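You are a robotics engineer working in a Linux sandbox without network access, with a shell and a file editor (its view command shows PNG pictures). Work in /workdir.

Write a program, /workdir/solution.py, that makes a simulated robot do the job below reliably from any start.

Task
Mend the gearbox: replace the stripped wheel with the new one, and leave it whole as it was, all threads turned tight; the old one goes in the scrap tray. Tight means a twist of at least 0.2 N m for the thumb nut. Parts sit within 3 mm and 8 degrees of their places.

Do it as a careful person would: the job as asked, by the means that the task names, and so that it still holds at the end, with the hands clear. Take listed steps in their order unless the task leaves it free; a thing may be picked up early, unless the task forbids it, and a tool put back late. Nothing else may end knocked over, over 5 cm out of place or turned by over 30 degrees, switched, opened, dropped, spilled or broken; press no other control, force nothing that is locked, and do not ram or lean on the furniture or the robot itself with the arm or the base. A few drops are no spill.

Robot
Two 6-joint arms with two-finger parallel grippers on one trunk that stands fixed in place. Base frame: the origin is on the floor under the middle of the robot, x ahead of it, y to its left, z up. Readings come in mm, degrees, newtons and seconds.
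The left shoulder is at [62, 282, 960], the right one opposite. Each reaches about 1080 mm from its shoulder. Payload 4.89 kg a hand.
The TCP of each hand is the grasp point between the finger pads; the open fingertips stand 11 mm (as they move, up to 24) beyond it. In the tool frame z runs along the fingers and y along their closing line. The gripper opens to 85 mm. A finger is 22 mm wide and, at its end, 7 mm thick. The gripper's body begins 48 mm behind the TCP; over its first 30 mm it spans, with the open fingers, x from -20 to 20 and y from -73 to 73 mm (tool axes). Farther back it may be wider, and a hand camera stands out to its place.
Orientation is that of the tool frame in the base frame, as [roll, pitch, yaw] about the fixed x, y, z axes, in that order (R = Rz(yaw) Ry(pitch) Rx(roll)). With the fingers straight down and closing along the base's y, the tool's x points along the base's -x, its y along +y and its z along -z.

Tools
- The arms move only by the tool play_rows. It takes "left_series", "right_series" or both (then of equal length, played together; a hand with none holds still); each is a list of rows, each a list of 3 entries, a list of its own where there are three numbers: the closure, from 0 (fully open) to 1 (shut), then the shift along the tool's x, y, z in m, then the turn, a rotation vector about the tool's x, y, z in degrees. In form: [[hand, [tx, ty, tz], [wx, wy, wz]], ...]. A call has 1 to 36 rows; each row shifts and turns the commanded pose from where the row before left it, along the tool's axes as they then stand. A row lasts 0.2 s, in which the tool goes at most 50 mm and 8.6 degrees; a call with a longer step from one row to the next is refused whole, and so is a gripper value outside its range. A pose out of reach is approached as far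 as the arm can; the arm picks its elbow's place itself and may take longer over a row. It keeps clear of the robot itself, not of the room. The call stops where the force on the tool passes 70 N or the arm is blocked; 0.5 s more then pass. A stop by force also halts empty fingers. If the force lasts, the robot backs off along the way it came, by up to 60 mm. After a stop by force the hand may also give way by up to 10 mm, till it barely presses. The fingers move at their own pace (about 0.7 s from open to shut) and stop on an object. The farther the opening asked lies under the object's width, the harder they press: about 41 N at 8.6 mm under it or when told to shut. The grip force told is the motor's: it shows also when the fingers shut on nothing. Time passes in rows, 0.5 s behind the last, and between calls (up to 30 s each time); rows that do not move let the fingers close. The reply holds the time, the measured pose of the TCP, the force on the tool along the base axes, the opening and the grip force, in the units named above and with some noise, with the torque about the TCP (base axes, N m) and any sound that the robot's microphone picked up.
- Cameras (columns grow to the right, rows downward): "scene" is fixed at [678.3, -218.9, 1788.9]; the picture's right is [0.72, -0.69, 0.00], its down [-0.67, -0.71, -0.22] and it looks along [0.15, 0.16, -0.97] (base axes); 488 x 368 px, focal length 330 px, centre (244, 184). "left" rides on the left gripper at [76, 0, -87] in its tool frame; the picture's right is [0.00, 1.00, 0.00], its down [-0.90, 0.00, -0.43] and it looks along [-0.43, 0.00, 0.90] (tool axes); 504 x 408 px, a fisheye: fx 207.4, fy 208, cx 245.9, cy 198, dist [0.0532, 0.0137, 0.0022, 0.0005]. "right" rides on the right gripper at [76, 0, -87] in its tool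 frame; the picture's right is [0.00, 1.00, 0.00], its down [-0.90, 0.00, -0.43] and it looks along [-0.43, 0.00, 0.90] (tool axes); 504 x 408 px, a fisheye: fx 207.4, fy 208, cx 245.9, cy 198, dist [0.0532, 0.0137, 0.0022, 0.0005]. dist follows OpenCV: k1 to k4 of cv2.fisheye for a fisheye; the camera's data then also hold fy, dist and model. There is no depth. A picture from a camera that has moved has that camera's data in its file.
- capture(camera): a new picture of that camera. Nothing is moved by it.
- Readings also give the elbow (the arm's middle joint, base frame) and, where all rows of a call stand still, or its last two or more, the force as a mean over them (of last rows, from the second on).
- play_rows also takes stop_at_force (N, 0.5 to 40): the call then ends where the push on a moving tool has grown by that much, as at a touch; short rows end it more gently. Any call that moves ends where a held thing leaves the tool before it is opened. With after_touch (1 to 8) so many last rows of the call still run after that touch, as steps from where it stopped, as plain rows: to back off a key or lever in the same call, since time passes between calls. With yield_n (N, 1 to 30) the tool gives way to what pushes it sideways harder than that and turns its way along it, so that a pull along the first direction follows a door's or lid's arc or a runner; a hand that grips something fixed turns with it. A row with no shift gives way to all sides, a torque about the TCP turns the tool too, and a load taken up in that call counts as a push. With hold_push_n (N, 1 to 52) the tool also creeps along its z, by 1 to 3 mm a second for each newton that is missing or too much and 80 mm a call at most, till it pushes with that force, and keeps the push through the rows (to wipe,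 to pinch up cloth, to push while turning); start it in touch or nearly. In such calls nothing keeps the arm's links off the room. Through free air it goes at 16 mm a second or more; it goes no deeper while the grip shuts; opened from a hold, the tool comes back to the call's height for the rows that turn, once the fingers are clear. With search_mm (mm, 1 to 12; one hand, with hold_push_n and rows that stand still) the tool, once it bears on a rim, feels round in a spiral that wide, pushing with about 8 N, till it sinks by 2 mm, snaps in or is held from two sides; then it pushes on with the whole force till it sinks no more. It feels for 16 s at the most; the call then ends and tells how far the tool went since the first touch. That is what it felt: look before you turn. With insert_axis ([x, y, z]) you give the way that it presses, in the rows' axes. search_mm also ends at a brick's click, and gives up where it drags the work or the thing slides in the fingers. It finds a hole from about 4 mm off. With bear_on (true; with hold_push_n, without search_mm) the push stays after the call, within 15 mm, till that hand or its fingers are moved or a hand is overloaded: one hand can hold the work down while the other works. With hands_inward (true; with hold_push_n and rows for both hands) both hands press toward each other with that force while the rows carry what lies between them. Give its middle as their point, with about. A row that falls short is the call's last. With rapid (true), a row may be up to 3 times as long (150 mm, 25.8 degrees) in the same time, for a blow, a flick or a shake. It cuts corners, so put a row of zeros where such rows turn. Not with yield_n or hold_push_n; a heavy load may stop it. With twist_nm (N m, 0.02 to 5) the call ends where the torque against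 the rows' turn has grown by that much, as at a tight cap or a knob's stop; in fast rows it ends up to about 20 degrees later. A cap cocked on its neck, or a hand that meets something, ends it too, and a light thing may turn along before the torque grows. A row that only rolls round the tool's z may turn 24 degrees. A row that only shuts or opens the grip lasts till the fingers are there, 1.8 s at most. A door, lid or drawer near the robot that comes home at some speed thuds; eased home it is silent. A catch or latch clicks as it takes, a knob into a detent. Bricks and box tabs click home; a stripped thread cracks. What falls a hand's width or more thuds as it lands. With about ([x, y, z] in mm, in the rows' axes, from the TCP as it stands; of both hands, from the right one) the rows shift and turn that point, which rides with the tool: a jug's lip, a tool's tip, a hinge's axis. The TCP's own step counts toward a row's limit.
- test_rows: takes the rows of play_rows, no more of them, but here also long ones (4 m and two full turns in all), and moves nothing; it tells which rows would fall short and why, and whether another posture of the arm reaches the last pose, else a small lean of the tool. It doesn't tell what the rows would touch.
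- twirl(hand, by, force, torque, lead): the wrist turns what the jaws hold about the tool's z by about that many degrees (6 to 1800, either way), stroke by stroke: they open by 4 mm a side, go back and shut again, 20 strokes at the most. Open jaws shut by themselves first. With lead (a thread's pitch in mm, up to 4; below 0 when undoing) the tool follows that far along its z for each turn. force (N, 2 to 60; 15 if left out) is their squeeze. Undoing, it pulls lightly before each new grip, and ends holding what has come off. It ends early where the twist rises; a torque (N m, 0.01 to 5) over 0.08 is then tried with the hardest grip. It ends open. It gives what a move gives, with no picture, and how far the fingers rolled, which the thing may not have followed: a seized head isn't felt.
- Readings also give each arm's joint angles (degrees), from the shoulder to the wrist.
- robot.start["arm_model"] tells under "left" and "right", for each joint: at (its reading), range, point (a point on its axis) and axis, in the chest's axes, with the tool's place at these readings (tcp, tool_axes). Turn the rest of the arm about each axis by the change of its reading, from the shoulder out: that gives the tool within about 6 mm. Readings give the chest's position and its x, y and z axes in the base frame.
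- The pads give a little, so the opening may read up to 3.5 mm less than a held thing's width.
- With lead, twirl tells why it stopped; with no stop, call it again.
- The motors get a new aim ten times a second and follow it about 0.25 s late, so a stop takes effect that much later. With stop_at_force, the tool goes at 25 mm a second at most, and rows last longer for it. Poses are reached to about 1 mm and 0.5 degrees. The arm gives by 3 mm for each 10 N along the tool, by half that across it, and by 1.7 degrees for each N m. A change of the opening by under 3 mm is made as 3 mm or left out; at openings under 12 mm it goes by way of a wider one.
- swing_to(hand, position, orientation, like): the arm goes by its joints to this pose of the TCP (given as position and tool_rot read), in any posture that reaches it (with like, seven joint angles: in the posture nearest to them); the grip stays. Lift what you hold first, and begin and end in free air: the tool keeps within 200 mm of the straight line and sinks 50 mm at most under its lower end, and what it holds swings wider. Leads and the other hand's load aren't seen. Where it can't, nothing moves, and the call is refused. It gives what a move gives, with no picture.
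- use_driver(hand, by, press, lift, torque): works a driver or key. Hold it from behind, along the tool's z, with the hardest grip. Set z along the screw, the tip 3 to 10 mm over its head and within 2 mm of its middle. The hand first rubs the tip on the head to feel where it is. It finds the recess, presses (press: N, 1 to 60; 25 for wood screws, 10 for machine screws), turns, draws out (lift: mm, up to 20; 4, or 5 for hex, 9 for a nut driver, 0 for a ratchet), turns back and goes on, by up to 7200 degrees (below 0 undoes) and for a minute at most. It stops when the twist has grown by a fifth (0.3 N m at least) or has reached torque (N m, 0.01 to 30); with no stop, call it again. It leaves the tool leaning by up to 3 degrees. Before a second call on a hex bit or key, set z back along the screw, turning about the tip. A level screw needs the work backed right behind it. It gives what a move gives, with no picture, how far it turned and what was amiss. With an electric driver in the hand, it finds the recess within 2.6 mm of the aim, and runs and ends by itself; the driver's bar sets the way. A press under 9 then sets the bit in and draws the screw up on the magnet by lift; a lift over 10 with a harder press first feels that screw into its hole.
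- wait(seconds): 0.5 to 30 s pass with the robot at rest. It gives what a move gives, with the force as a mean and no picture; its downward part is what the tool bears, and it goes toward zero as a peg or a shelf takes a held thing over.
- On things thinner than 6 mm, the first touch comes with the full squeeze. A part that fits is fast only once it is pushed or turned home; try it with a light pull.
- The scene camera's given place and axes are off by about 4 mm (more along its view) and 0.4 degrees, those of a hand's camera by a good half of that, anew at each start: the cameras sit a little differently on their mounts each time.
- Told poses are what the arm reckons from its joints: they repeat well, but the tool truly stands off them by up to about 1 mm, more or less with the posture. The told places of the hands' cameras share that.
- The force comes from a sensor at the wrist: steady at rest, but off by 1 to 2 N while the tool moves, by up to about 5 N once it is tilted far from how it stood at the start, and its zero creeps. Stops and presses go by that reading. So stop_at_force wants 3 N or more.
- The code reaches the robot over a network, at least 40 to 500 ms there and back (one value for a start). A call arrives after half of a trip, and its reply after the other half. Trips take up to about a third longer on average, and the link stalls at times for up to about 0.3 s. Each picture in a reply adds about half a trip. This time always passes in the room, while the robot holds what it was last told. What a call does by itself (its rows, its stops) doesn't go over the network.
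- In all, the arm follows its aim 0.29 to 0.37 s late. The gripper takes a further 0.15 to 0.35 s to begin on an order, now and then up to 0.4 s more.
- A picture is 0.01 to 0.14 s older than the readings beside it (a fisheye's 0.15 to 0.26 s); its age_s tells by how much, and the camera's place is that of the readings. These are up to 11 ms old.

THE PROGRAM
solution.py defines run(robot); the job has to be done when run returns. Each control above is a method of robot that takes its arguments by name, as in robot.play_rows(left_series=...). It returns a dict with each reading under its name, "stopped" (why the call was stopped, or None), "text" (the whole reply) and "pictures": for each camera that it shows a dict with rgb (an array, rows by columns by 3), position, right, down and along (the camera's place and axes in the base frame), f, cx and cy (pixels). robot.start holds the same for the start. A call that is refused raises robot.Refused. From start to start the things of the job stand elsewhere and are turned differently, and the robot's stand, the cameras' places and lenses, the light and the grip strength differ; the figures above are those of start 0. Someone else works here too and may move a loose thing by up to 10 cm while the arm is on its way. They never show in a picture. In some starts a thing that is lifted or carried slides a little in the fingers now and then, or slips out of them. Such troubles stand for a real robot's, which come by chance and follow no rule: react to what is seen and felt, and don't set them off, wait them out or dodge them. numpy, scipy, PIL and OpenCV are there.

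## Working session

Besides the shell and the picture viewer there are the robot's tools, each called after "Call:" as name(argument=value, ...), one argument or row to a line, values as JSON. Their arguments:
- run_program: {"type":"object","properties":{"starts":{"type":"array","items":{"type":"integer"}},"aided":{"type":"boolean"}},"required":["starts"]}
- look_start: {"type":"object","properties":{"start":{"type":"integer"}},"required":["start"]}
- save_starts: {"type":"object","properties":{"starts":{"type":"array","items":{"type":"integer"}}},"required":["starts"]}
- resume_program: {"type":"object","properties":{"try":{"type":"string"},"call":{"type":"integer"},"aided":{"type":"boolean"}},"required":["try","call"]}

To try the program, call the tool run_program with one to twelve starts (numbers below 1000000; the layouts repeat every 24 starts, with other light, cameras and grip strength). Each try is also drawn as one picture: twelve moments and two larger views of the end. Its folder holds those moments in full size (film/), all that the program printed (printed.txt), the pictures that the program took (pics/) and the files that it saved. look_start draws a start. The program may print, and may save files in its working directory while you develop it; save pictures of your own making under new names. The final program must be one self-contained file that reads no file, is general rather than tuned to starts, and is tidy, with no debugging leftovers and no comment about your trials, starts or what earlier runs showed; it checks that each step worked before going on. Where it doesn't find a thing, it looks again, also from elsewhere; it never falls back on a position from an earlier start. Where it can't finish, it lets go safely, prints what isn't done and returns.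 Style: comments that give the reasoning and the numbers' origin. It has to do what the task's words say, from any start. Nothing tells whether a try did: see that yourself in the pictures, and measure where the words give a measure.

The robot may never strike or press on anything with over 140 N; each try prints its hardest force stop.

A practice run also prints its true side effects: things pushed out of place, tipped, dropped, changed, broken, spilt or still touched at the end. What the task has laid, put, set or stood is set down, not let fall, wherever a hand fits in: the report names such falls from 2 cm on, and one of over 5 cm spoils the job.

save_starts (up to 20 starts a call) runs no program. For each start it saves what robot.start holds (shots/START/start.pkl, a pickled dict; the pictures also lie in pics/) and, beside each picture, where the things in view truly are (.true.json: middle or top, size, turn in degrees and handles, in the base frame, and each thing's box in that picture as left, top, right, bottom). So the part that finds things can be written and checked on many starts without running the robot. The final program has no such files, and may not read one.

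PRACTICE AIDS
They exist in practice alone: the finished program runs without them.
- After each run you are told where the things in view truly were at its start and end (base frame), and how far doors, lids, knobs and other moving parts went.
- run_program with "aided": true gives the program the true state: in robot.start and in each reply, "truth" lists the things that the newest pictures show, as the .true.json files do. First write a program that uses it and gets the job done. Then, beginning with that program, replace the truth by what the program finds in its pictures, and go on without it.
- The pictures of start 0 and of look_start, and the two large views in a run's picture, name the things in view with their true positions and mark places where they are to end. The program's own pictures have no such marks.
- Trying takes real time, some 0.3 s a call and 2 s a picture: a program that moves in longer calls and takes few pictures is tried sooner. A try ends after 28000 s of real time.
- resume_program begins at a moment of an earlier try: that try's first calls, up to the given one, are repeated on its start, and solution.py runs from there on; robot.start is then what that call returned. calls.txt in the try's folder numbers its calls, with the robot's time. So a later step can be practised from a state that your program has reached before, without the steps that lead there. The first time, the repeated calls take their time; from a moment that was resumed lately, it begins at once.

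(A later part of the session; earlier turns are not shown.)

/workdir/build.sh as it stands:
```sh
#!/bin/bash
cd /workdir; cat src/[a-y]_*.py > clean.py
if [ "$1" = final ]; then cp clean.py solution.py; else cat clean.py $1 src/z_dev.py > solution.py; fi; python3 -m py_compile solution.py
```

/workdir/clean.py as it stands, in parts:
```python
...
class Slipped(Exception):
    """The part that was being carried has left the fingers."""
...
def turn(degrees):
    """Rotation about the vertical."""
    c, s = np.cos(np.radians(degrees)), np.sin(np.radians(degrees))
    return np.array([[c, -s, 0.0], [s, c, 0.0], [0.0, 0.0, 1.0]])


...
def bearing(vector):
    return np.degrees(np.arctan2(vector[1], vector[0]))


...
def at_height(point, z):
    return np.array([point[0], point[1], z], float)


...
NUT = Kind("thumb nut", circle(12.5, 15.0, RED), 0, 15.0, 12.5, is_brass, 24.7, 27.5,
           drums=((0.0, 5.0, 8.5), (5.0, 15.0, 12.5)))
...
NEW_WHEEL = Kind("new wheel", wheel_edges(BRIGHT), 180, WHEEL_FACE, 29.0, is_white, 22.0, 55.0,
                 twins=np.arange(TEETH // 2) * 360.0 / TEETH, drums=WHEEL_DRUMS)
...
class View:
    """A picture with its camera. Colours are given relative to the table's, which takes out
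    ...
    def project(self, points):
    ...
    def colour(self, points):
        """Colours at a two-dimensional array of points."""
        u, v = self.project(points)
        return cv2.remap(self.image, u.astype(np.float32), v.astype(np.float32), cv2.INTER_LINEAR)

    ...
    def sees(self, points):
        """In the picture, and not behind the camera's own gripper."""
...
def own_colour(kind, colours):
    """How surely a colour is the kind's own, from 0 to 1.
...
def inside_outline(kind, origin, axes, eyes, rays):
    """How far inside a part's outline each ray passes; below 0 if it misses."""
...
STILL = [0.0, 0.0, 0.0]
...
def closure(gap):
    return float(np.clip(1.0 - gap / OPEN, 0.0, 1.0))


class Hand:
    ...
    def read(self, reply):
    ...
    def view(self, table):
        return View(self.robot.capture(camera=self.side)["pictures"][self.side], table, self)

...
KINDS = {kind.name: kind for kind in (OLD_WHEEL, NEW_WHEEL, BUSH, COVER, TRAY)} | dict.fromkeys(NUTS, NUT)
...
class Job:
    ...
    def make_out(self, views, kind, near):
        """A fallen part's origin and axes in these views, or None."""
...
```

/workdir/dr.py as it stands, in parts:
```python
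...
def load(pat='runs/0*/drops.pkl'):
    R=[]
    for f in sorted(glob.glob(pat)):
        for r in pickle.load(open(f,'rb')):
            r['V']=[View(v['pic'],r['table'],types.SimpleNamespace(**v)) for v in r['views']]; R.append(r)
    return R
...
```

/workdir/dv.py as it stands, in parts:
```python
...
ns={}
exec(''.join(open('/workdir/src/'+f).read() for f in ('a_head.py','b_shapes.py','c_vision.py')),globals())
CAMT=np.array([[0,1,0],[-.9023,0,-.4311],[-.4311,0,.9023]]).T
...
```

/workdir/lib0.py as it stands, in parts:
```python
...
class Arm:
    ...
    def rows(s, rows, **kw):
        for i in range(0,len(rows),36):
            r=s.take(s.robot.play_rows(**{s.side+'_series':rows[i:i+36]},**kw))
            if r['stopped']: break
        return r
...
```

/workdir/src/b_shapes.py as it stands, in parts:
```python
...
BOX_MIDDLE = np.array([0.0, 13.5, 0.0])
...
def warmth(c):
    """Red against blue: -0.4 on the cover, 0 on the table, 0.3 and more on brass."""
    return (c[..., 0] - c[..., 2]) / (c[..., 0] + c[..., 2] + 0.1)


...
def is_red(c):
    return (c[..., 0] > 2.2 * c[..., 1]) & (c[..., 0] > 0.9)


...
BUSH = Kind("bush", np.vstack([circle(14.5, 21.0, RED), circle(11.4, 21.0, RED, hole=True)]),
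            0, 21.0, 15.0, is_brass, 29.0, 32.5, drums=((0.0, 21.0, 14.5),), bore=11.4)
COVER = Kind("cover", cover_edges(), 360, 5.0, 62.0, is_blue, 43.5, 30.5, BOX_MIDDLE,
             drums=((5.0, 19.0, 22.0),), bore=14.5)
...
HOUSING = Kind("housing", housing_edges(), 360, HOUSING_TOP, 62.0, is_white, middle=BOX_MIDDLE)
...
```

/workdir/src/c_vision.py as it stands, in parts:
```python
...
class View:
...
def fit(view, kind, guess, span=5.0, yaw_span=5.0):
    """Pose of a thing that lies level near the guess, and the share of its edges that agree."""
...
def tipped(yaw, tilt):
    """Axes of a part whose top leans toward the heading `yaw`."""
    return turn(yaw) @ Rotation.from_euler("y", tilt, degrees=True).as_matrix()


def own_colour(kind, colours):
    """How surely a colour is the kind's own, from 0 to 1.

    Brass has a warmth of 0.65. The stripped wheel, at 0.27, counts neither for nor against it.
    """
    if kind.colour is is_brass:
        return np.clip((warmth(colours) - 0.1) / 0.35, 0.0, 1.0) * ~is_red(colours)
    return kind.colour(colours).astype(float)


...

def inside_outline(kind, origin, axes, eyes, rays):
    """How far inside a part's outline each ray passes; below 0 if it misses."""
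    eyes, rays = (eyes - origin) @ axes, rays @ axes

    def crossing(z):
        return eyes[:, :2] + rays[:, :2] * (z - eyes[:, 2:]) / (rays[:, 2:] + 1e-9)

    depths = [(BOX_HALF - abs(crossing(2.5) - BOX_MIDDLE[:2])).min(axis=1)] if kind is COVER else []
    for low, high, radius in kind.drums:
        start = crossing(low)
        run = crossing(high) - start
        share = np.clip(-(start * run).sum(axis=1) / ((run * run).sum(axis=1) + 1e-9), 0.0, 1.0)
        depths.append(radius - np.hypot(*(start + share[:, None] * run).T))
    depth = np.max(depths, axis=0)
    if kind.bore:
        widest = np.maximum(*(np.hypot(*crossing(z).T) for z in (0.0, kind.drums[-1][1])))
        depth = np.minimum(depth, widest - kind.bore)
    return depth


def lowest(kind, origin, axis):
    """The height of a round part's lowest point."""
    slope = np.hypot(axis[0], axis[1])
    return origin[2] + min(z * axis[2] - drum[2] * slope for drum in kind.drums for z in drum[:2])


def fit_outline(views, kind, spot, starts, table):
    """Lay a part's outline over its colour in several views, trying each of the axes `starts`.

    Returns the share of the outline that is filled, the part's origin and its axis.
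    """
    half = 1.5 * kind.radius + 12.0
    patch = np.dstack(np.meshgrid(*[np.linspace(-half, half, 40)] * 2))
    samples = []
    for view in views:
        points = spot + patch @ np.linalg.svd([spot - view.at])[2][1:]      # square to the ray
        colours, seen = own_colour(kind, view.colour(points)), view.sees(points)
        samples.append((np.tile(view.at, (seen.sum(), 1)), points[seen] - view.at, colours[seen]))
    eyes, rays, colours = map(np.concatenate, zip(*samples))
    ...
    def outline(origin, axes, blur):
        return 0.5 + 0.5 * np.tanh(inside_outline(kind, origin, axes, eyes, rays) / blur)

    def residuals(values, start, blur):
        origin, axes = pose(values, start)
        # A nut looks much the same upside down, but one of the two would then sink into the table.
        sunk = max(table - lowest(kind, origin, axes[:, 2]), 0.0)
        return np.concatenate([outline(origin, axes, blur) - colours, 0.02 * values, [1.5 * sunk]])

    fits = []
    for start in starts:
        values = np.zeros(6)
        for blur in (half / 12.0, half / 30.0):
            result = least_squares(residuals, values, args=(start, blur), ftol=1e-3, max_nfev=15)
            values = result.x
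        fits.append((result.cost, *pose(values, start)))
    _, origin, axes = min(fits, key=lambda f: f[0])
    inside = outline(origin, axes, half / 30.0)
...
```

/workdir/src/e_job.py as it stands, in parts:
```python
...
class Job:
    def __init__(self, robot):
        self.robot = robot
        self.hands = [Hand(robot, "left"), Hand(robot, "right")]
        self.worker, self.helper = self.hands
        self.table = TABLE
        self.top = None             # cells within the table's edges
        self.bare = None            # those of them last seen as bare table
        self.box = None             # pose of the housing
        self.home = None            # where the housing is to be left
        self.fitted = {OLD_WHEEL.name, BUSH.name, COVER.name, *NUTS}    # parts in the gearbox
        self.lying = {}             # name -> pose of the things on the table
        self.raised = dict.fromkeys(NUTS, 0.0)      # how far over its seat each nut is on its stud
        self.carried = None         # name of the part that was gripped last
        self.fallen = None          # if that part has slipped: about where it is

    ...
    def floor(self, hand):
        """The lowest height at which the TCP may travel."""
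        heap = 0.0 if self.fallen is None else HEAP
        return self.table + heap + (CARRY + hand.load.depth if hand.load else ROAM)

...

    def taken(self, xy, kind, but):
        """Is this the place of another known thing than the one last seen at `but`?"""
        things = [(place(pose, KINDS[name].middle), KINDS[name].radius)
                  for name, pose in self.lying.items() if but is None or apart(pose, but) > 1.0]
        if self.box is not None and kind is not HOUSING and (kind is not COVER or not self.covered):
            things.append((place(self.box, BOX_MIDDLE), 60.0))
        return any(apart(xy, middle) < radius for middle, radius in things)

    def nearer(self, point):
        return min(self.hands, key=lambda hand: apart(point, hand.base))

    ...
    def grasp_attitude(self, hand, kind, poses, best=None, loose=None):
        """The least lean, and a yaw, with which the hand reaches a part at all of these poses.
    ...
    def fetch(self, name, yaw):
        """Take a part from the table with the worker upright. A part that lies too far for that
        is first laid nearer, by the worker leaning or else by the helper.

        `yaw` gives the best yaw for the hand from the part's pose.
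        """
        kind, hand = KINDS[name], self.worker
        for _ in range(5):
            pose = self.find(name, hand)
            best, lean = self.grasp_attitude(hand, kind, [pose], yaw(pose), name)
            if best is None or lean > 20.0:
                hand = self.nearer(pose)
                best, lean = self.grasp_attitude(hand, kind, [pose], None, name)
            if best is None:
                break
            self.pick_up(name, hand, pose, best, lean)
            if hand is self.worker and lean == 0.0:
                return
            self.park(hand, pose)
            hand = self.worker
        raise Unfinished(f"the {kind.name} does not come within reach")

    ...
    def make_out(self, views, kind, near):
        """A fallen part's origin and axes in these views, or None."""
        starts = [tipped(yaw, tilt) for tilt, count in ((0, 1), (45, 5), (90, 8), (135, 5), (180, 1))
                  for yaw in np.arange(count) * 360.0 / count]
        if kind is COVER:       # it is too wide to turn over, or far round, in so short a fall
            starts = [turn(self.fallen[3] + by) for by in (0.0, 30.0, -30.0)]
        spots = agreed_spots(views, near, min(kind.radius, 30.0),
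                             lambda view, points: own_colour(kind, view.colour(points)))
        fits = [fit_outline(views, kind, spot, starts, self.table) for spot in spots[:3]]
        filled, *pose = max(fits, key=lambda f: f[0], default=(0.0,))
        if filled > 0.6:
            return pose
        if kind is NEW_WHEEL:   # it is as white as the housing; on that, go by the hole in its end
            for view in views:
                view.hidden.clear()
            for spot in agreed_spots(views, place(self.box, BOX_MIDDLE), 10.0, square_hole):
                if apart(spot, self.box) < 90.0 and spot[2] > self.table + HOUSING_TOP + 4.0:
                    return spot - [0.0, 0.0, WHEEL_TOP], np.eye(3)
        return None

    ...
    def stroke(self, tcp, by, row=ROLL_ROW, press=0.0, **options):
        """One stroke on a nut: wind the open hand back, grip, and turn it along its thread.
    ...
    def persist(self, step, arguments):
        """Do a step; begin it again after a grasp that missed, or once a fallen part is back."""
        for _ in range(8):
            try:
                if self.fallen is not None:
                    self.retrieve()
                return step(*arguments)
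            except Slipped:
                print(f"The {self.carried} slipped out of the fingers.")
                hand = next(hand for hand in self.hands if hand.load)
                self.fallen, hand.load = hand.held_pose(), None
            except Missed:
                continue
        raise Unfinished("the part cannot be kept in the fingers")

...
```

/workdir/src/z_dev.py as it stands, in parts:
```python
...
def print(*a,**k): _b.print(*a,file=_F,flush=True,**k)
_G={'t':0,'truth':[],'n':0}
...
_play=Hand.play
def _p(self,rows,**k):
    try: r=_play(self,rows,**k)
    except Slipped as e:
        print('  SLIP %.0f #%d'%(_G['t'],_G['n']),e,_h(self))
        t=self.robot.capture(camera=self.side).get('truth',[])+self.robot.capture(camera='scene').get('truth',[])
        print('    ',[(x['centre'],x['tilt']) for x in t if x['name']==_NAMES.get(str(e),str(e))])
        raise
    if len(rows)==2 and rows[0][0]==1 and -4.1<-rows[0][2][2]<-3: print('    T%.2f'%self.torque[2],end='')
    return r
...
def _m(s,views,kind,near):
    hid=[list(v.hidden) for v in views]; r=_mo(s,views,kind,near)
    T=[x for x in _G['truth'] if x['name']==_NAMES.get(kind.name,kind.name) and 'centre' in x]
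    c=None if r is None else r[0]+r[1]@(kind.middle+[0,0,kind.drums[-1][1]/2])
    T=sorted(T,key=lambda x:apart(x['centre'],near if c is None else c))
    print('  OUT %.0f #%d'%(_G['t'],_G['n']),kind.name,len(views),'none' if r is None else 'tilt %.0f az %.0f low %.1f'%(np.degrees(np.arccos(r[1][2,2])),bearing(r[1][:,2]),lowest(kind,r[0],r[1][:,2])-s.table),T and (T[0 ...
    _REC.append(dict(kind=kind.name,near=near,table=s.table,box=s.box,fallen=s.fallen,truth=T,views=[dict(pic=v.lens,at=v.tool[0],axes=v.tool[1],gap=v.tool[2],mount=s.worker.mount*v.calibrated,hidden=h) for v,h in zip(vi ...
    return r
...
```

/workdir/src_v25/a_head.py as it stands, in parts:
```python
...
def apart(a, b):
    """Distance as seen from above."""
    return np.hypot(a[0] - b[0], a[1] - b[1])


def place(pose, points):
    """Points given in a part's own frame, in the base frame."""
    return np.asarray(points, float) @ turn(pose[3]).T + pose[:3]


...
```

```bash
cd /workdir && cat > ex.sh <<'E'
#!/bin/bash
grep -h 'DROP\|GOT\|FAIL\|OUT\|pinch_up\|lay_righted\|raised\|SLIP\|CRASH\|Error\|^   !\|stroke.*True' runs/$1_*/log.txt | grep -v 'every row' | cut -c1-${2:-170}
E
chmod +x ex.sh; ./ex.sh 026
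```

```text
DROP thumb nut 1 15 [802.93  47.98 739.5 ]
  OUT 311 #35 thumb nut 4 tilt 79 az -37 low 34.4 ([812.0, 40.0, 790.0], 90, array([ 2.57, -1.84, -3.38]))
   !324 #42 play_rows stopped in row 2 (left hand): the held thing left the tool; the commanded pose is now the measured one
  pinch_up 327 #44 False tcp [816.51  36.67 807.62] yaw 143 lean 0 w 25 l [817.8  36.3 861. ] y142.4 l0.1 F[0.3 0.3 0.1] T-0.02 gap38.7
  OUT 339 #53 thumb nut 4 tilt 76 az -21 low 36.1 ([806.0, 31.0, 790.0], 90, array([ 1.35, -1.61, -1.68]))
  pinch_up 354 #59 True tcp [802.15  31.42 808.36] yaw -21 lean 35 w 25 l [803.1  31.1 838.5] y-21.5 l35.5 F[-0.4  1.7  1.2] T-0.09 gap26.2
  lay_righted 369 #66 skew -111 [775.   235.   739.5  -69.16] l [775.4 244.3 861.4] y-90.2 l35.3 F[-1.2  1.5  0.8] T0.09 gap40.0
  OUT 380 #74 thumb nut 4 tilt 92 az -97 low -0.2 ([776.0, 241.0, 753.0], 90, array([ 0.1 , -0.31, -0.93]))
  pinch_up 397 #80 True tcp [774.62 227.78 770.46] yaw -97 lean -45 w 25 l [775.  228.1 800.9] y-96.5 l-45.2 F[ 2.4 -0.5 -1.2] T0.26 gap25.3
  lay_righted 414 #87 skew -47 [775.   235.   739.5    6.68] l [774.8 244.6 861.1] y-89.9 l35.1 F[-1.3  1.6  0.1] T0.09 gap38.7
  OUT 425 #95 thumb nut 4 tilt 174 az -68 low 3.8 ([776.0, 229.0, 747.0], 0, array([-0.1 ,  0.23,  5.07]))
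  pinch_up 441 #101 True tcp [779.97 219.27 768.09] yaw -68 lean -45 w 25 l [779.8 220.1 798.9] y-67.7 l-45.0 F[ 2.1 -0.6 -2. ] T0.14 gap25.0
  lay_righted 458 #108 skew -129 [775.  235.  739.5 -22.4] l [774.9 244.1 861.6] y-90.1 l34.6 F[-1.   1.6  0. ] T0.07 gap39.0
  OUT 469 #116 thumb nut 4 tilt 92 az 89 low 0.3 ([781.0, 228.0, 753.0], 90, array([-0.35, -0.02, -0.43]))
  pinch_up 486 #122 True tcp [780.89 238.48 771.92] yaw -91 lean 35 w 25 l [780.8 239.2 803. ] y-91.5 l34.9 F[-0.9  1.1  0.7] T0.07 gap25.3
  lay_righted 506 #129 skew 57 [780.  240.  739.5 181.6] l [780.8 250.6 861.7] y90.1 l-45.0 F[-1.8  1.7  0.7] T0.18 gap39.7
  OUT 517 #137 thumb nut 4 tilt 5 az 112 low -0.1 ([780.0, 234.0, 747.0], 0, array([0.4 , 0.15, 0.67]))
GOT thumb nut 1 217 s
DROP thumb nut 1 70 [757.66   5.23 739.5 ]
  OUT 557 #163 thumb nut 4 tilt 170 az 15 low 1.3 ([747.0, -72.0, 747.0], 0, array([-0.35, -1.97,  3.37]))
  OUT 569 #171 thumb nut 4 tilt 5 az -45 low -0.3 ([747.0, -72.0, 747.0], 0, array([-0.12, -0.8 ,  0.44]))
GOT thumb nut 1 23 s
  grasp582 raised Missed('thumb nut')
  grasp590 raised Missed('thumb nut')
  grasp597 raised Missed('thumb nut')
  grasp606 raised Missed('thumb nut')
  grasp613 raised Missed('thumb nut')
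  grasp622 raised Missed('thumb nut')
DROP thumb nut 1 0 [755.54 113.08 739.5 ]
  OUT 654 #239 thumb nut 4 tilt 80 az 42 low 40.3 ([755.0, 113.0, 790.0], 0, array([-0.62, -1.26,  2.56]))
  pinch_up 669 #245 True tcp [761.29 117.89 812.74] yaw 42 lean -30 w 25 l [761.3 117.5 844. ] y41.7 l-30.1 F[-0.8  0.6 -1.5] T0.03 gap25.0
  lay_righted 686 #252 skew -50 [ 775.    235.    739.5  -131.29] l [774.5 243.2 861.6] y-89.7 l35.1 F[-1.1  0.9  0. ] T0.09 gap39.7
  OUT 698 #260 thumb nut 4 tilt 87 az -38 low -1.2 ([776.0, 210.0, 747.0], 0, array([-2.03,  0.81,  3.89]))
  pinch_up 713 #266 True tcp [781.27 205.07 770.77] yaw -38 lean -30 w 25 l [780.6 205.4 802.3] y-38.1 l-29.8 F[ 1.4 -0.7 -2.3] T-0.01 gap24.3
  lay_righted 730 #273 skew -57 [775.   235.   739.5  -51.89] l [774.6 243.7 861.6] y-89.9 l35.1 F[-1.4  1.4  0.7] T0.12 gap38.4
  OUT 741 #281 thumb nut 4 tilt 88 az -37 low -1.2 ([775.0, 209.0, 747.0], 0, array([-2.16,  1.01,  3.86]))
  pinch_up 758 #287 True tcp [777.5  206.56 771.27] yaw 143 lean 15 w 25 l [777.3 207.  800.2] y143.5 l14.7 F[ 0.2  0.6 -1.4] T0.00 gap25.0
  lay_righted 774 #294 skew 73 [775.   235.   739.5  -53.52] l [775.2 245.8 861.1] y90.0 l-44.9 F[-1.5  1.4  0.6] T0.17 gap38.7
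  OUT 786 #302 thumb nut 4 tilt 86 az -38 low -1.5 ([777.0, 212.0, 747.0], 0, array([-1.92,  1.  ,  3.67]))
  pinch_up 801 #308 True tcp [782.38 207.27 770.61] yaw -38 lean -30 w 25 l [781.9 207.8 801.8] y-38.0 l-29.8 F[ 1.   0.3 -2.3] T0.03 gap25.0
  lay_righted 817 #315 skew -56 [775.   235.   739.5  -51.59] l [774.8 243.  861.4] y-89.6 l34.9 F[-1.6  1.3  0.2] T0.15 gap38.7
  OUT 829 #323 thumb nut 4 tilt 90 az -37 low -1.0 ([773.0, 205.0, 747.0], 0, array([-2.5 ,  1.66,  4.04]))
  pinch_up 846 #329 True tcp [775.16 203.19 771.37] yaw 143 lean 15 w 25 l [775.9 202.5 800.8] y143.5 l15.0 F[ 0.6  0.4 -1.1] T0.00 gap25.0
  lay_righted 862 #336 skew 75 [775.   235.   739.5  -53.44] l [775.5 245.6 861.6] y90.1 l-44.9 F[-1.6  1.8  0.7] T0.18 gap38.4
  OUT 874 #344 thumb nut 4 tilt 88 az -40 low -0.9 ([774.0, 212.0, 747.0], 0, array([-2.38,  1.63,  4.2 ]))
  pinch_up 889 #350 True tcp [778.71 207.63 771.04] yaw -40 lean -30 w 25 l [779.  207.1 802. ] y-40.1 l-30.1 F[ 0.1  0.  -1.9] T-0.03 gap25.0
  lay_righted 905 #357 skew -58 [775.   235.   739.5  -50.14] l [775.4 244.4 860.8] y-90.2 l35.2 F[-1.5  1.6  0.1] T0.14 gap39.0
  OUT 916 #365 thumb nut 4 tilt 86 az -37 low -1.1 ([775.0, 211.0, 747.0], 0, array([-2.05,  2.02,  4.04]))
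  pinch_up 931 #371 True tcp [780.36 207.43 770.96] yaw -37 lean -30 w 25 l [780.4 208.1 802.6] y-36.9 l-29.8 F[ 0.8  0.  -2.6] T0.00 gap25.0
  lay_righted 948 #378 skew -56 [775.  235.  739.5 -53.3] l [774.6 244.5 861.1] y-90.2 l34.9 F[-1.3  1.2 -0.1] T0.12 gap39.0
  OUT 960 #386 thumb nut 4 tilt 87 az -41 low -1.0 ([777.0, 208.0, 747.0], 0, array([-2.64,  1.9 ,  4.08]))
  pinch_up 974 #392 True tcp [781.4  203.84 770.96] yaw -41 lean -30 w 25 l [781.2 205.1 802.2] y-40.8 l-29.9 F[ 0.5 -0.5 -2.4] T-0.02 gap25.0
  lay_righted 991 #399 skew -57 [775.   235.   739.5  -48.91] l [774.5 244.7 861.4] y-89.8 l35.1 F[-0.7  1.1  0.2] T0.06 gap39.7
  OUT 1002 #407 thumb nut 4 tilt 89 az -39 low -1.1 ([772.0, 209.0, 747.0], 0, array([-1.85,  1.06,  3.89]))
  pinch_up 1017 #413 True tcp [777.33 204.17 770.67] yaw -39 lean -30 w 25 l [777.1 204.4 801.9] y-39.3 l-30.2 F[ 1.3 -0.6 -2.7] T0.00 gap25.0
  lay_righted 1034 #420 skew -59 [775.   235.   739.5  -50.74] l [774.5 244.5 861.6] y-90.0 l35.1 F[-1.1  1.7  0.3] T0.09 gap39.0
  OUT 1045 #428 thumb nut 4 tilt 89 az -37 low -0.9 ([770.0, 209.0, 747.0], 0, array([-2.  ,  1.22,  4.17]))
  pinch_up 1060 #434 True tcp [775.42 204.63 770.99] yaw -37 lean -30 w 25 l [775.2 205.3 802.3] y-37.1 l-30.0 F[ 1.  -0.4 -1.9] T-0.01 gap25.0
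  lay_righted 1076 #441 skew -59 [775.  235.  739.5 -52.6] l [774.2 243.9 861.4] y-89.7 l35.1 F[-1.   1.5  0.5] T0.08 gap39.0
  retrieve1076 raised Unfinished('the fallen thumb nut cannot be picked up')
FAIL thumb nut 1 Unfinished('the fallen thumb nut cannot be picked up')
DROP thumb nut 2 70 [732.21  85.91 739.5 ]
  OUT 1111 #467 thumb nut 4 tilt 180 az 83 low -0.4 ([705.0, 87.0, 747.0], 180, array([ 0.14, -0.49, -0.39]))
  OUT 1126 #475 thumb nut 4 tilt 176 az 168 low -0.1 ([705.0, 87.0, 747.0], 180, array([ 0.14, -0.29,  0.68]))
  pinch_up 1142 #481 True tcp [697.17  88.45 767.38] yaw -12 lean 35 w 25 l [698.2  88.7 796.6] y-12.5 l35.2 F[0.5 1.2 0.9] T-0.06 gap24.3
  lay_righted 1160 #488 skew 141 [775.   235.   739.5  102.46] l [774.7 245.1 861.9] y90.0 l-45.2 F[-1.2  1.1  0.2] T0.13 gap38.4
  OUT 1172 #496 thumb nut 4 tilt 172 az 65 low 3.4 ([775.0, 249.0, 747.0], 0, array([ 0.76, -0.61,  5.01]))
  pinch_up 1190 #502 True tcp [779.31 255.93 768.96] yaw -115 lean 35 w 25 l [778.8 256.4 799.4] y-115.1 l35.2 F[-0.6  0.4 -1.2] T0.05 gap25.0
  lay_righted 1211 #509 skew 137 [780.   255.   739.5  204.81] l [779.3 265.2 860.8] y89.8 l-45.0 F[-0.6  1.3  0.2] T0.07 gap38.7
  OUT 1222 #517 thumb nut 4 tilt 94 az 89 low -0.1 ([782.0, 247.0, 753.0], 90, array([-0.24,  0.  , -0.67]))
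  pinch_up 1241 #523 True tcp [781.96 257.5  771.6 ] yaw -91 lean 35 w 25 l [781.7 256.9 803.3] y-91.0 l35.0 F[-1.   1.1 -0.2] T0.08 gap25.0
  lay_righted 1260 #530 skew 59 [780.   255.   739.5  181.32] l [779.8 265.4 861.5] y90.3 l-45.2 F[-1.1  1.3  0.3] T0.12 gap38.7
  OUT 1272 #538 thumb nut 4 tilt 6 az 117 low -0.1 ([780.0, 249.0, 747.0], 0, array([ 0.81, -0.43,  0.68]))
GOT thumb nut 2 172 s
DROP thumb nut 2 0 [742.55  24.99 739.5 ]
  OUT 1312 #564 thumb nut 4 tilt 87 az 43 low 40.8 ([743.0, 24.0, 790.0], 0, array([-2.33, -2.12,  2.9 ]))
  pinch_up 1330 #570 True tcp [747.47  28.2  812.77] yaw 43 lean -30 w 25 l [746.9  27.8 843.9] y43.0 l-30.1 F[-0.4  0.8 -1.7] T0.03 gap25.0
  lay_righted 1348 #577 skew -57 [ 775.    235.    739.5  -132.78] l [775.7 242.7 860.8] y-89.8 l34.7 F[-0.7  1.   0.3] T0.05 gap38.7
  OUT 1360 #585 thumb nut 4 tilt 65 az 90 low -0.2 ([776.0, 225.0, 752.0], 65, array([ 0.03, -1.98, -0.27]))
  pinch_up 1376 #591 True tcp [776.08 232.07 772.55] yaw 90 lean -30 w 25 l [776.2 231.5 803.4] y89.5 l-29.9 F[-0.9  0.7 -0.1] T0.05 gap25.0
  lay_righted 1396 #598 skew -35 [ 775.   235.   739.5 -179.7] l [774.8 243.2 861.3] y-90.1 l35.0 F[-0.4  0.6  0.6] T0.03 gap38.7
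  OUT 1407 #606 thumb nut 4 tilt 13 az 98 low 0.8 ([775.0, 228.0, 747.0], 0, array([-0.65, -1.6 ,  2.57]))
GOT thumb nut 2 106 s
  grasp1420 raised Missed('thumb nut')
  grasp1428 raised Missed('thumb nut')
  grasp1437 raised Missed('thumb nut')
  grasp1446 raised Missed('thumb nut')
  grasp1455 raised Missed('thumb nut')
  grasp1464 raised Missed('thumb nut')
  grasp1473 raised Missed('thumb nut')
  grasp1482 raised Missed('thumb nut')
FAIL thumb nut 2 Unfinished('the part cannot be kept in the fingers')
```

```bash
cd /workdir && cat > to.py <<'E'
import pickle,glob,types,sys,time,cv2,numpy as np
exec(open('clean.py').read())
np.set_printoptions(precision=1,suppress=True,linewidth=170)
K={k.name:k for k in KINDS.values()}
def outs(pat):
    R=[]
    for f in sorted(glob.glob(pat+'/outs.pkl')):
        for r in pickle.load(open(f,'rb')):
            r['V']=[]
            for v in r['views']:
                V=View(v['pic'],r['table'],types.SimpleNamespace(**v)); V.hidden=list(v['hidden']); r['V'].append(V)
            r['k']=K[r['kind']]; R.append(r)
    return R
def sheet(ims,f,cols=4):
    while len(ims)%cols: ims.append(ims[0]*0)
    cv2.imwrite(f,np.vstack([np.hstack(ims[i:i+cols]) for i in range(0,len(ims),cols)]))
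def est(r): return Job.make_out(types.SimpleNamespace(fallen=r['fallen'],table=r['table'],box=r['box']),r['V'],r['k'],r['near'])
def pics(r,pose,n=130):
    k=r['k']; c=np.array(r['truth'][0]['centre'],float); ims=[]
    for v in r['V']:
        half=1.3*k.radius+6; u,w=np.meshgrid(*[np.linspace(-half,half,n)]*2); sq=v.axes.T[:2]-np.outer(v.axes.T[:2]@(c-v.at),c-v.at)/((c-v.at)@(c-v.at)); sq=np.linalg.qr(sq.T)[0].T; pts=c+np.dstack([u,w])@sq
        a,b=v.project(pts); im=cv2.remap(v.lens['rgb'][:,:,::-1],a.astype('f'),b.astype('f'),cv2.INTER_CUBIC); m=(own_colour(k,v.colour(pts))*v.sees(pts)*255).astype(np.uint8); m=np.dstack([m]*3)
        if pose is not None:
            d=(inside_outline(k,*pose,v.at[None],(pts-v.at).reshape(-1,3))>0).reshape(n,n); e=d^ndimage.binary_erosion(d); m[e]=(255,0,255)
        ims+=[im,m]
    return ims
E
grep -m1 '^{' runs/026*/log.txt | cut -c1-400; python3 -c "
from to import *
R=outs('runs/026*'); ims=[]
for i in (0,2,3,7,8,9,18,22): r=R[i]; print(i,r['truth'][0]['tilt']); ims+=pics(r,est(r),110)
sheet(ims,'v.png',16)"
```

```text
{'stripped wheel', 'cover', 'thumb nut 3', 'bush'} {'new wheel': array([908. , 180. , 739.5, -75. ]), 'thumb nut 1': array([724. , -40. , 739.5,  43. ]), 'thumb nut 2': array([910. , 266. , 739.5,  65. ])}
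0 90
2 90
3 0
7 0
8 0
9 0
18 180
22 0
```

View /workdir/v.png

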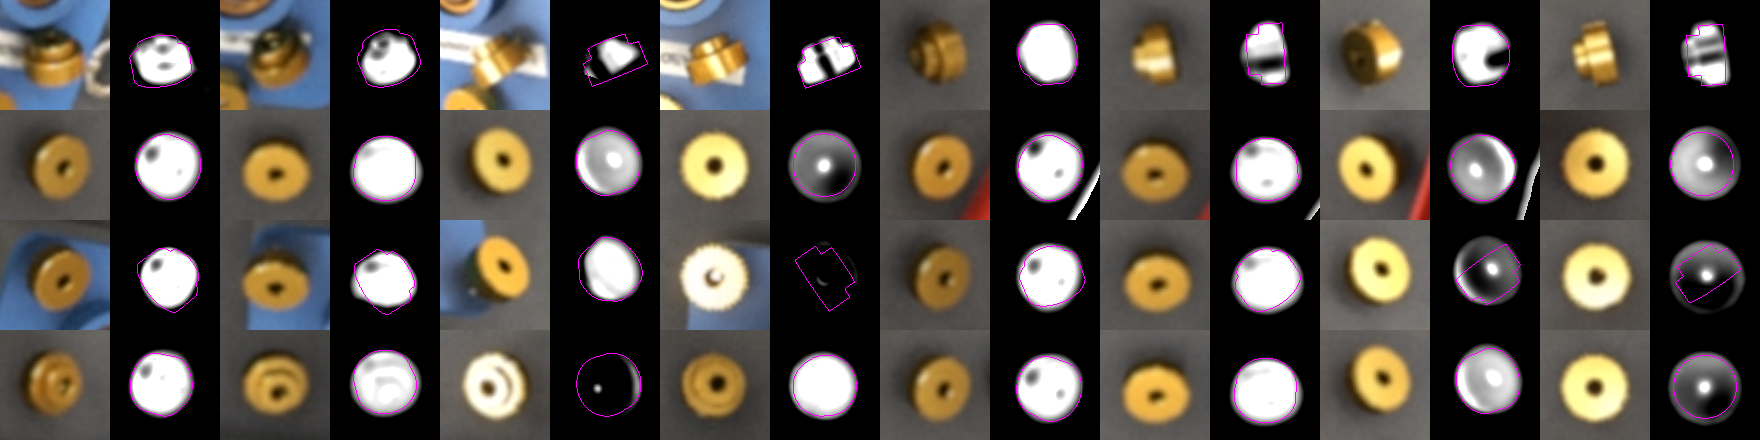

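```bash
cd /workdir && cat > ed.py <<'E'
class F:
    def __init__(s,p): s.p='/workdir/src/'+p; s.s=open(s.p).read()
    def rep(s,a,b):
        assert s.s.count(a)==1,(s.s.count(a),a); s.s=s.s.replace(a,b); s.w()
    def between(s,a,b,new):
        assert s.s.count(a)==1,(s.s.count(a),a); i=s.s.index(a); j=s.s.index(b,i); s.s=s.s[:i]+new+s.s[j:]; s.w()
    def w(s): open(s.p,'w').write(s.s)
A,B,C,D,E,Z=(F(x) for x in ('a_head.py','b_shapes.py','c_vision.py','d_hand.py','e_job.py','z_dev.py'))
E
python3 - <<'X'
from ed import *
C.between('''    Brass has a warmth of 0.65.''','''    return kind.colour(colours).astype''','''    Brass has a warmth of 0.65, and 0.3 or less where it glares. White, which may be glare, and
    the stripped wheel, at 0.27, count neither for nor against it.
    """
    if kind.colour is is_brass:
        bright = np.clip((colours[..., 0] - 1.7) / 0.5, 0.0, 1.0)
        warm = warmth(colours) + 0.27 * bright
        return np.clip((warm - 0.1) / 0.35, 0.0, 1.0) * ~is_red(colours)
''')
C.rep("def fit_outline(views, kind, spot, starts, table):","def fit_outline(views, kind, spot, starts, table, propped):")
C.rep('''trying each of the axes `starts`.

''','''trying each of the axes `starts`.
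    The part rests on the table, unless there are things about on which it may be `propped`.

''')
C.between("        # A nut looks much the same upside down","    fits = []",'''        # A nut's head looks the same upside down; it is its height that tells.
        off = lowest(kind, origin, axes[:, 2]) - table
        off = 0.0 if propped and off > 0.0 else off
        return np.concatenate([outline(origin, axes, blur) - colours, 0.02 * values, [1.5 * off]])

''')
E.rep('''        fits = [fit_outline(views, kind, spot, starts, self.table) for spot in spots[:3]]
''','''        fits = [fit_outline(views, kind, spot, starts, self.table, self.taken(spot, kind, None, kind.radius))
                for spot in spots[:3]]
''')
E.between("    def taken(self","    def nearer",'''    def taken(self, xy, kind, but=None, margin=0.0):
        """Is this the place of another known thing than the one last seen at `but`?"""
        things = [(place(pose, KINDS[name].middle), KINDS[name].radius)
                  for name, pose in self.lying.items() if but is None or apart(pose, but) > 1.0]
        if self.box is not None and kind is not HOUSING and (kind is not COVER or not self.covered):
            things.append((place(self.box, BOX_MIDDLE), 60.0))
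        return any(apart(xy, middle) < radius + margin for middle, radius in things)

''')
X
./build.sh; cat >> to.py <<'E'
def est(r):
    j=Job.__new__(Job); j.fallen=r['fallen']; j.table=r['table']; j.box=r['box']; j.lying=r.get('lying',{}); j.fitted=r.get('fitted',set())
    for v,d in zip(r['V'],r['views']): v.hidden=list(d['hidden'])
    return j.make_out(r['V'],r['k'],r['near'])
def one(a):
    i,r=a; t=time.time(); p=est(r); k=r['k']
    if p is None or not r['truth']: return '%d %s none %s'%(i,k.name,r['truth'] and r['truth'][0]['tilt'])
    c=p[0]+p[1]@(k.middle+[0,0,k.drums[-1][1]/2]); T=min(r['truth'],key=lambda x:apart(x['centre'],c)); tilt=np.degrees(np.arccos(p[1][2,2])); tt=T['tilt']
    if k is BUSH: tilt,tt=min(tilt,180-tilt),min(tt,180-tt)
    return '%d %s z%.0f tilt %.0f/%d err %s %.0fs %s'%(i,k.name,T['centre'][2]-740,tilt,tt,c-T['centre'],time.time()-t,'<<<' if abs(tilt-tt)>15 or np.linalg.norm(c-T['centre'])>4 else '')
if __name__=='__main__':
    import multiprocessing as mp
    R=sum((outs(p) for p in sys.argv[1:]),[])
    def job(i): return one((i,R[i]))
    with mp.Pool(2) as P: print('\n'.join(P.map(job,range(len(R)))))
E
OMP_NUM_THREADS=1 python3 to.py 'runs/026*'
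```

```text
0 thumb nut z50 tilt 83/90 err [ 2.3 -0.9 -2.2] 3s 
1 thumb nut z50 tilt 62/90 err [ 2.3 -1.9 -1.3] 3s <<<
2 thumb nut z13 tilt 87/90 err [ 0.1 -0.1 -0.9] 5s 
3 thumb nut z7 tilt 7/0 err [-0.3 -0.   0.8] 6s 
4 thumb nut z13 tilt 91/90 err [-0.4 -0.3 -0.5] 5s 
5 thumb nut z7 tilt 8/0 err [0.1 0.5 1. ] 6s 
6 thumb nut z7 tilt 4/0 err [-0.2 -0.3  0.8] 3s 
7 thumb nut z7 tilt 146/0 err [-1.3 -0.   5.3] 4s <<<
8 thumb nut z50 tilt 82/0 err [-0.7 -1.2  2.7] 6s <<<
9 thumb nut z7 tilt 6/0 err [ 0.1 -0.2  0.6] 5s 
10 thumb nut z7 tilt 9/0 err [0.1 0.1 0.8] 5s 
11 thumb nut z7 tilt 7/0 err [-0.1  0.3  0.7] 5s 
12 thumb nut z7 tilt 9/0 err [-0.1  0.5  0.9] 5s 
13 thumb nut z7 tilt 8/0 err [-0.   0.4  1. ] 5s 
14 thumb nut z7 tilt 7/0 err [0.2 0.8 0.9] 5s 
15 thumb nut z7 tilt 9/0 err [-0.4  0.6  1. ] 5s 
16 thumb nut z7 tilt 6/0 err [ 0.3 -0.2  0.6] 5s 
17 thumb nut z7 tilt 11/0 err [0.4 0.2 1.2] 5s 
18 thumb nut z7 tilt 72/0 err [ 0.5 -2.8  4. ] 7s <<<
19 thumb nut z7 tilt 11/0 err [ 0.5 -0.5  1.5] 7s 
20 thumb nut z7 tilt 4/0 err [ 0.6 -0.   0.6] 5s 
21 thumb nut z13 tilt 92/90 err [-0.2  0.2 -0.7] 6s 
22 thumb nut z7 tilt 8/0 err [ 0.4 -0.2  1. ] 5s 
23 thumb nut z50 tilt 30/0 err [-1.3  0.6  3.1] 6s <<<
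24 thumb nut z12 tilt 155/65 err [-0.  -4.4 -0.1] 5s <<<
25 thumb nut z7 tilt 15/0 err [-0.  -1.9  2.1] 5s <<<
```

```bash
cd /workdir && python3 - <<'X'
from ed import *
C.rep('''def inside_outline(''','''def fit_level(views, kind, guess):
    """Pose of a part that lies level at whatever height, or None: the rays from the cameras
    through the middle of its face have to meet."""
    face = kind.middle + [0.0, 0.0, kind.face]
    for span, yaw_span in ((0.5 * kind.radius, 45.0 if kind is COVER else 7.0), (2.0, 3.0), (1.0, 0.0)):
        fits = [(view.at, *fit(view, kind, guess, span, yaw_span)) for view in views]
        fits = [(eye, pose) for eye, pose, agreement in fits if agreement > kind.agreement - 0.1 * (span > 1.0)]
        if len(fits) < 3:
            return None
        across = np.vstack([np.linalg.svd([place(pose, face) - eye])[2][1:] for eye, pose in fits])
        offsets = (across * np.repeat([eye for eye, _ in fits], 2, axis=0)).sum(axis=1)
        meeting, yaw = np.linalg.lstsq(across, offsets, rcond=None)[0], fits[0][1][3]
        guess = np.append(meeting - turn(yaw) @ face, yaw)
    return guess if abs(across @ meeting - offsets).max() < 1.0 else None


def inside_outline(''')
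E.between('''        fits = [fit_outline(views''','''        if kind is NEW_WHEEL:   # it is as''','''        fits = [fit_outline(views, kind, spot, starts, self.table, self.taken(spot, kind, None, kind.radius))
                for spot in spots[:3]]
        filled, origin, axes = max(fits, key=lambda f: f[0], default=(0.0, None, None))
        if filled > 0.6:
            # Most parts land level, and then their edges tell more than their colour.
            middle = origin + axes @ [0.0, 0.0, kind.drums[-1][1] / 2]
            level = fit_level(views, kind, np.append(middle - [0.0, 0.0, kind.drums[-1][1] / 2], bearing(axes[:, 0])))
            if level is None:
                return origin, axes
            if kind is NUT and abs(level[2] - self.table + 5.0) < 2.5:      # its head lies on the table
                return at_height(level, self.table + NUT.face), tipped(0.0, 180.0)
            return level[:3], turn(level[3])
''')
X
./build.sh; python3 - <<'X'
s=open('/workdir/to.py').read()
s=s.replace("j.lying=r.get('lying',{})","j.lying=r.get('lying',{})").replace("p=est(r); k=r['k']","p=est(r); k=r['k']; i=str(i)+('L' if p is not None and abs(p[1][2,2])==1 else '')").replace("'%d %s","'%s %s")
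open('/workdir/to.py','w').write(s)
X
OMP_NUM_THREADS=1 python3 to.py 'runs/026*'
```

```text
0 thumb nut z50 tilt 83/90 err [ 2.3 -0.9 -2.2] 3s 
1 thumb nut z50 tilt 62/90 err [ 2.3 -1.9 -1.3] 3s <<<
2 thumb nut z13 tilt 87/90 err [ 0.1 -0.1 -0.9] 5s 
3L thumb nut z7 tilt 0/0 err [ 0.1  0.  -1.3] 6s 
4 thumb nut z13 tilt 91/90 err [-0.4 -0.3 -0.5] 5s 
5L thumb nut z7 tilt 0/0 err [ 0.6  0.5 -1.4] 6s 
6L thumb nut z7 tilt 0/0 err [-0.2  0.3 -1.3] 3s 
7L thumb nut z7 tilt 0/0 err [ 0.1  0.1 -1.4] 4s 
8L thumb nut z50 tilt 0/0 err [ 0.5 -0.4 -1.3] 6s 
9L thumb nut z7 tilt 0/0 err [ 0.3 -0.4 -1.5] 5s 
10L thumb nut z7 tilt 0/0 err [ 0.3 -0.1 -1.7] 5s 
11L thumb nut z7 tilt 0/0 err [ 0.3  0.2 -1.3] 6s 
12L thumb nut z7 tilt 0/0 err [ 0.2  0.3 -1.7] 5s 
13L thumb nut z7 tilt 0/0 err [ 0.3  0.2 -1.3] 6s 
14L thumb nut z7 tilt 0/0 err [ 0.5  0.6 -1.4] 6s 
15L thumb nut z7 tilt 0/0 err [-0.   0.3 -1. ] 6s 
16L thumb nut z7 tilt 0/0 err [ 0.7 -0.4 -1.7] 6s 
17L thumb nut z7 tilt 0/0 err [ 0.7 -0.1 -1.6] 6s 
18L thumb nut z7 tilt 0/0 err [ 0.9 -0.1 -1.3] 8s 
19L thumb nut z7 tilt 0/0 err [ 0.8 -0.1 -1.1] 8s 
20L thumb nut z7 tilt 0/0 err [ 0.9  0.3 -1.3] 6s 
21 thumb nut z13 tilt 92/90 err [-0.2  0.2 -0.7] 7s 
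22L thumb nut z7 tilt 0/0 err [ 0.9 -0.1 -1.3] 6s 
23L thumb nut z50 tilt 0/0 err [-0.2  0.7 -1.3] 7s 
24 thumb nut z12 tilt 155/65 err [-0.  -4.4 -0.1] 6s <<<
25L thumb nut z7 tilt 0/0 err [ 0.1  0.6 -1.3] 5s 
```

```bash
cd /workdir && python3 - <<'X'
from ed import *
E.rep("abs(level[2] - self.table + 5.0) < 2.5:      # its head lies on the table","level[2] < self.table - 3.3:        # its head lies on the table")
E.rep('''            best, lean = self.grasp_attitude(hand, kind, [pose], yaw(pose), name)
''','''            # Whatever was in the fingers' way the last time may not be at another yaw.
            best, lean = self.grasp_attitude(hand, kind, [pose], yaw(pose) + 55.0 * self.misses, name)
''')
E.rep('''        self.fallen = None          #''','''        self.misses = 0             # grasps that found nothing, in this step
        self.fallen = None          #''')
E.rep('''        for _ in range(8):
            try:
                if self.fallen''','''        self.misses = 0
        for _ in range(8):
            try:
                if self.fallen''')
E.rep('''            except Missed:
                continue
''','''            except Missed:
                self.misses += 1
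''')
Z.rep("fallen=s.fallen,","fallen=s.fallen,lying=dict(s.lying),fitted=set(s.fitted),")
Z.rep('''def _p(self,rows,**k):
    try: r=_play(self,rows,**k)
''','''import random as _rn
_INJ=globals().get('INJECT'); _R=_rn.Random(); _CNT={}
_ji=Job.__init__
def _j(s,r): _ji(s,r); _G['job']=s
Job.__init__=_j
def _inject(h,rows,k):
    j=_G['job']
    if not _INJ or not h.load or j.fallen is not None or j.carried in j.fitted or j.carried is None or (h.load is COVER and j.covered) or KINDS[j.carried] is not h.load: return
    mv=[i for i,r in enumerate(rows[:36]) if np.linalg.norm(r[1])>5e-4]
    key=(h.load.name,NEW_WHEEL.name in j.fitted)
    if not mv or _CNT.get(key,0)>=_INJ.get(h.load.name,0): return
    i=_R.choice(mv); p=h.aim_at.copy(); A=h.aim_axes.copy()
    for _,sh,ro in rows[:i+1]: p=p+A@sh*1000; A=A@Rotation.from_rotvec(ro,degrees=True).as_matrix()
    d=apart(p,place(j.box,BOX_MIDDLE))
    if _R.random()>(0.3 if d<85 and p[2]>j.floor(h)-12 else 0.05): return
    _CNT[key]=_CNT.get(key,0)+1; kind=h.load; h.load=None; i=max(i-1,0)
    _play(h,rows[:i]+[[closure(kind.width+22),r[1],r[2]] for r in rows[i:i+3]],**k); _play(h,[[closure(kind.width+22),STILL,STILL]]*3)
    h.load=kind; print('DROP',j.carried,'at',p-place(j.box,BOX_MIDDLE)); raise Slipped(kind.name)
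def _p(self,rows,**k):
    try: _inject(self,rows,k); r=_play(self,rows,**k)
''')
X
echo "INJECT={'thumb nut':1,'bush':1,'cover':1,'new wheel':2,'stripped wheel':1}" > inj.py; ./build.sh inj.py; python3 lint.py | tail -3
python3 -c "
from to import *
R=outs('runs/026*')
for i in (18,19):
    r=R[i]
    for d in r['views']: d['hidden']+=[(np.array([775,209,z]),18) for z in (742,748,755)]
    print(one((i,r)))
    p=np.array([705,87,737.,0]); print(fit_level(r['V'],NUT,p))"
```

```text
no attr set()
never used set()
long []
18L thumb nut z7 tilt 180/180 err [-0.   0.1  0. ] 7s 
[705.   87.  732.4   0. ]
19L thumb nut z7 tilt 180/180 err [0.  0.2 0. ] 7s 
[705.   87.2 733.    0. ]
```

```bash
cd /workdir && python3 - <<'X'
from ed import *
E.rep("level[2] < self.table - 3.3:        # its head lies on the table","level[2] < self.table - 4.0:        # 5 mm lower: it lies on its head")
X
./build.sh inj.py
```

```text
(no output)
```

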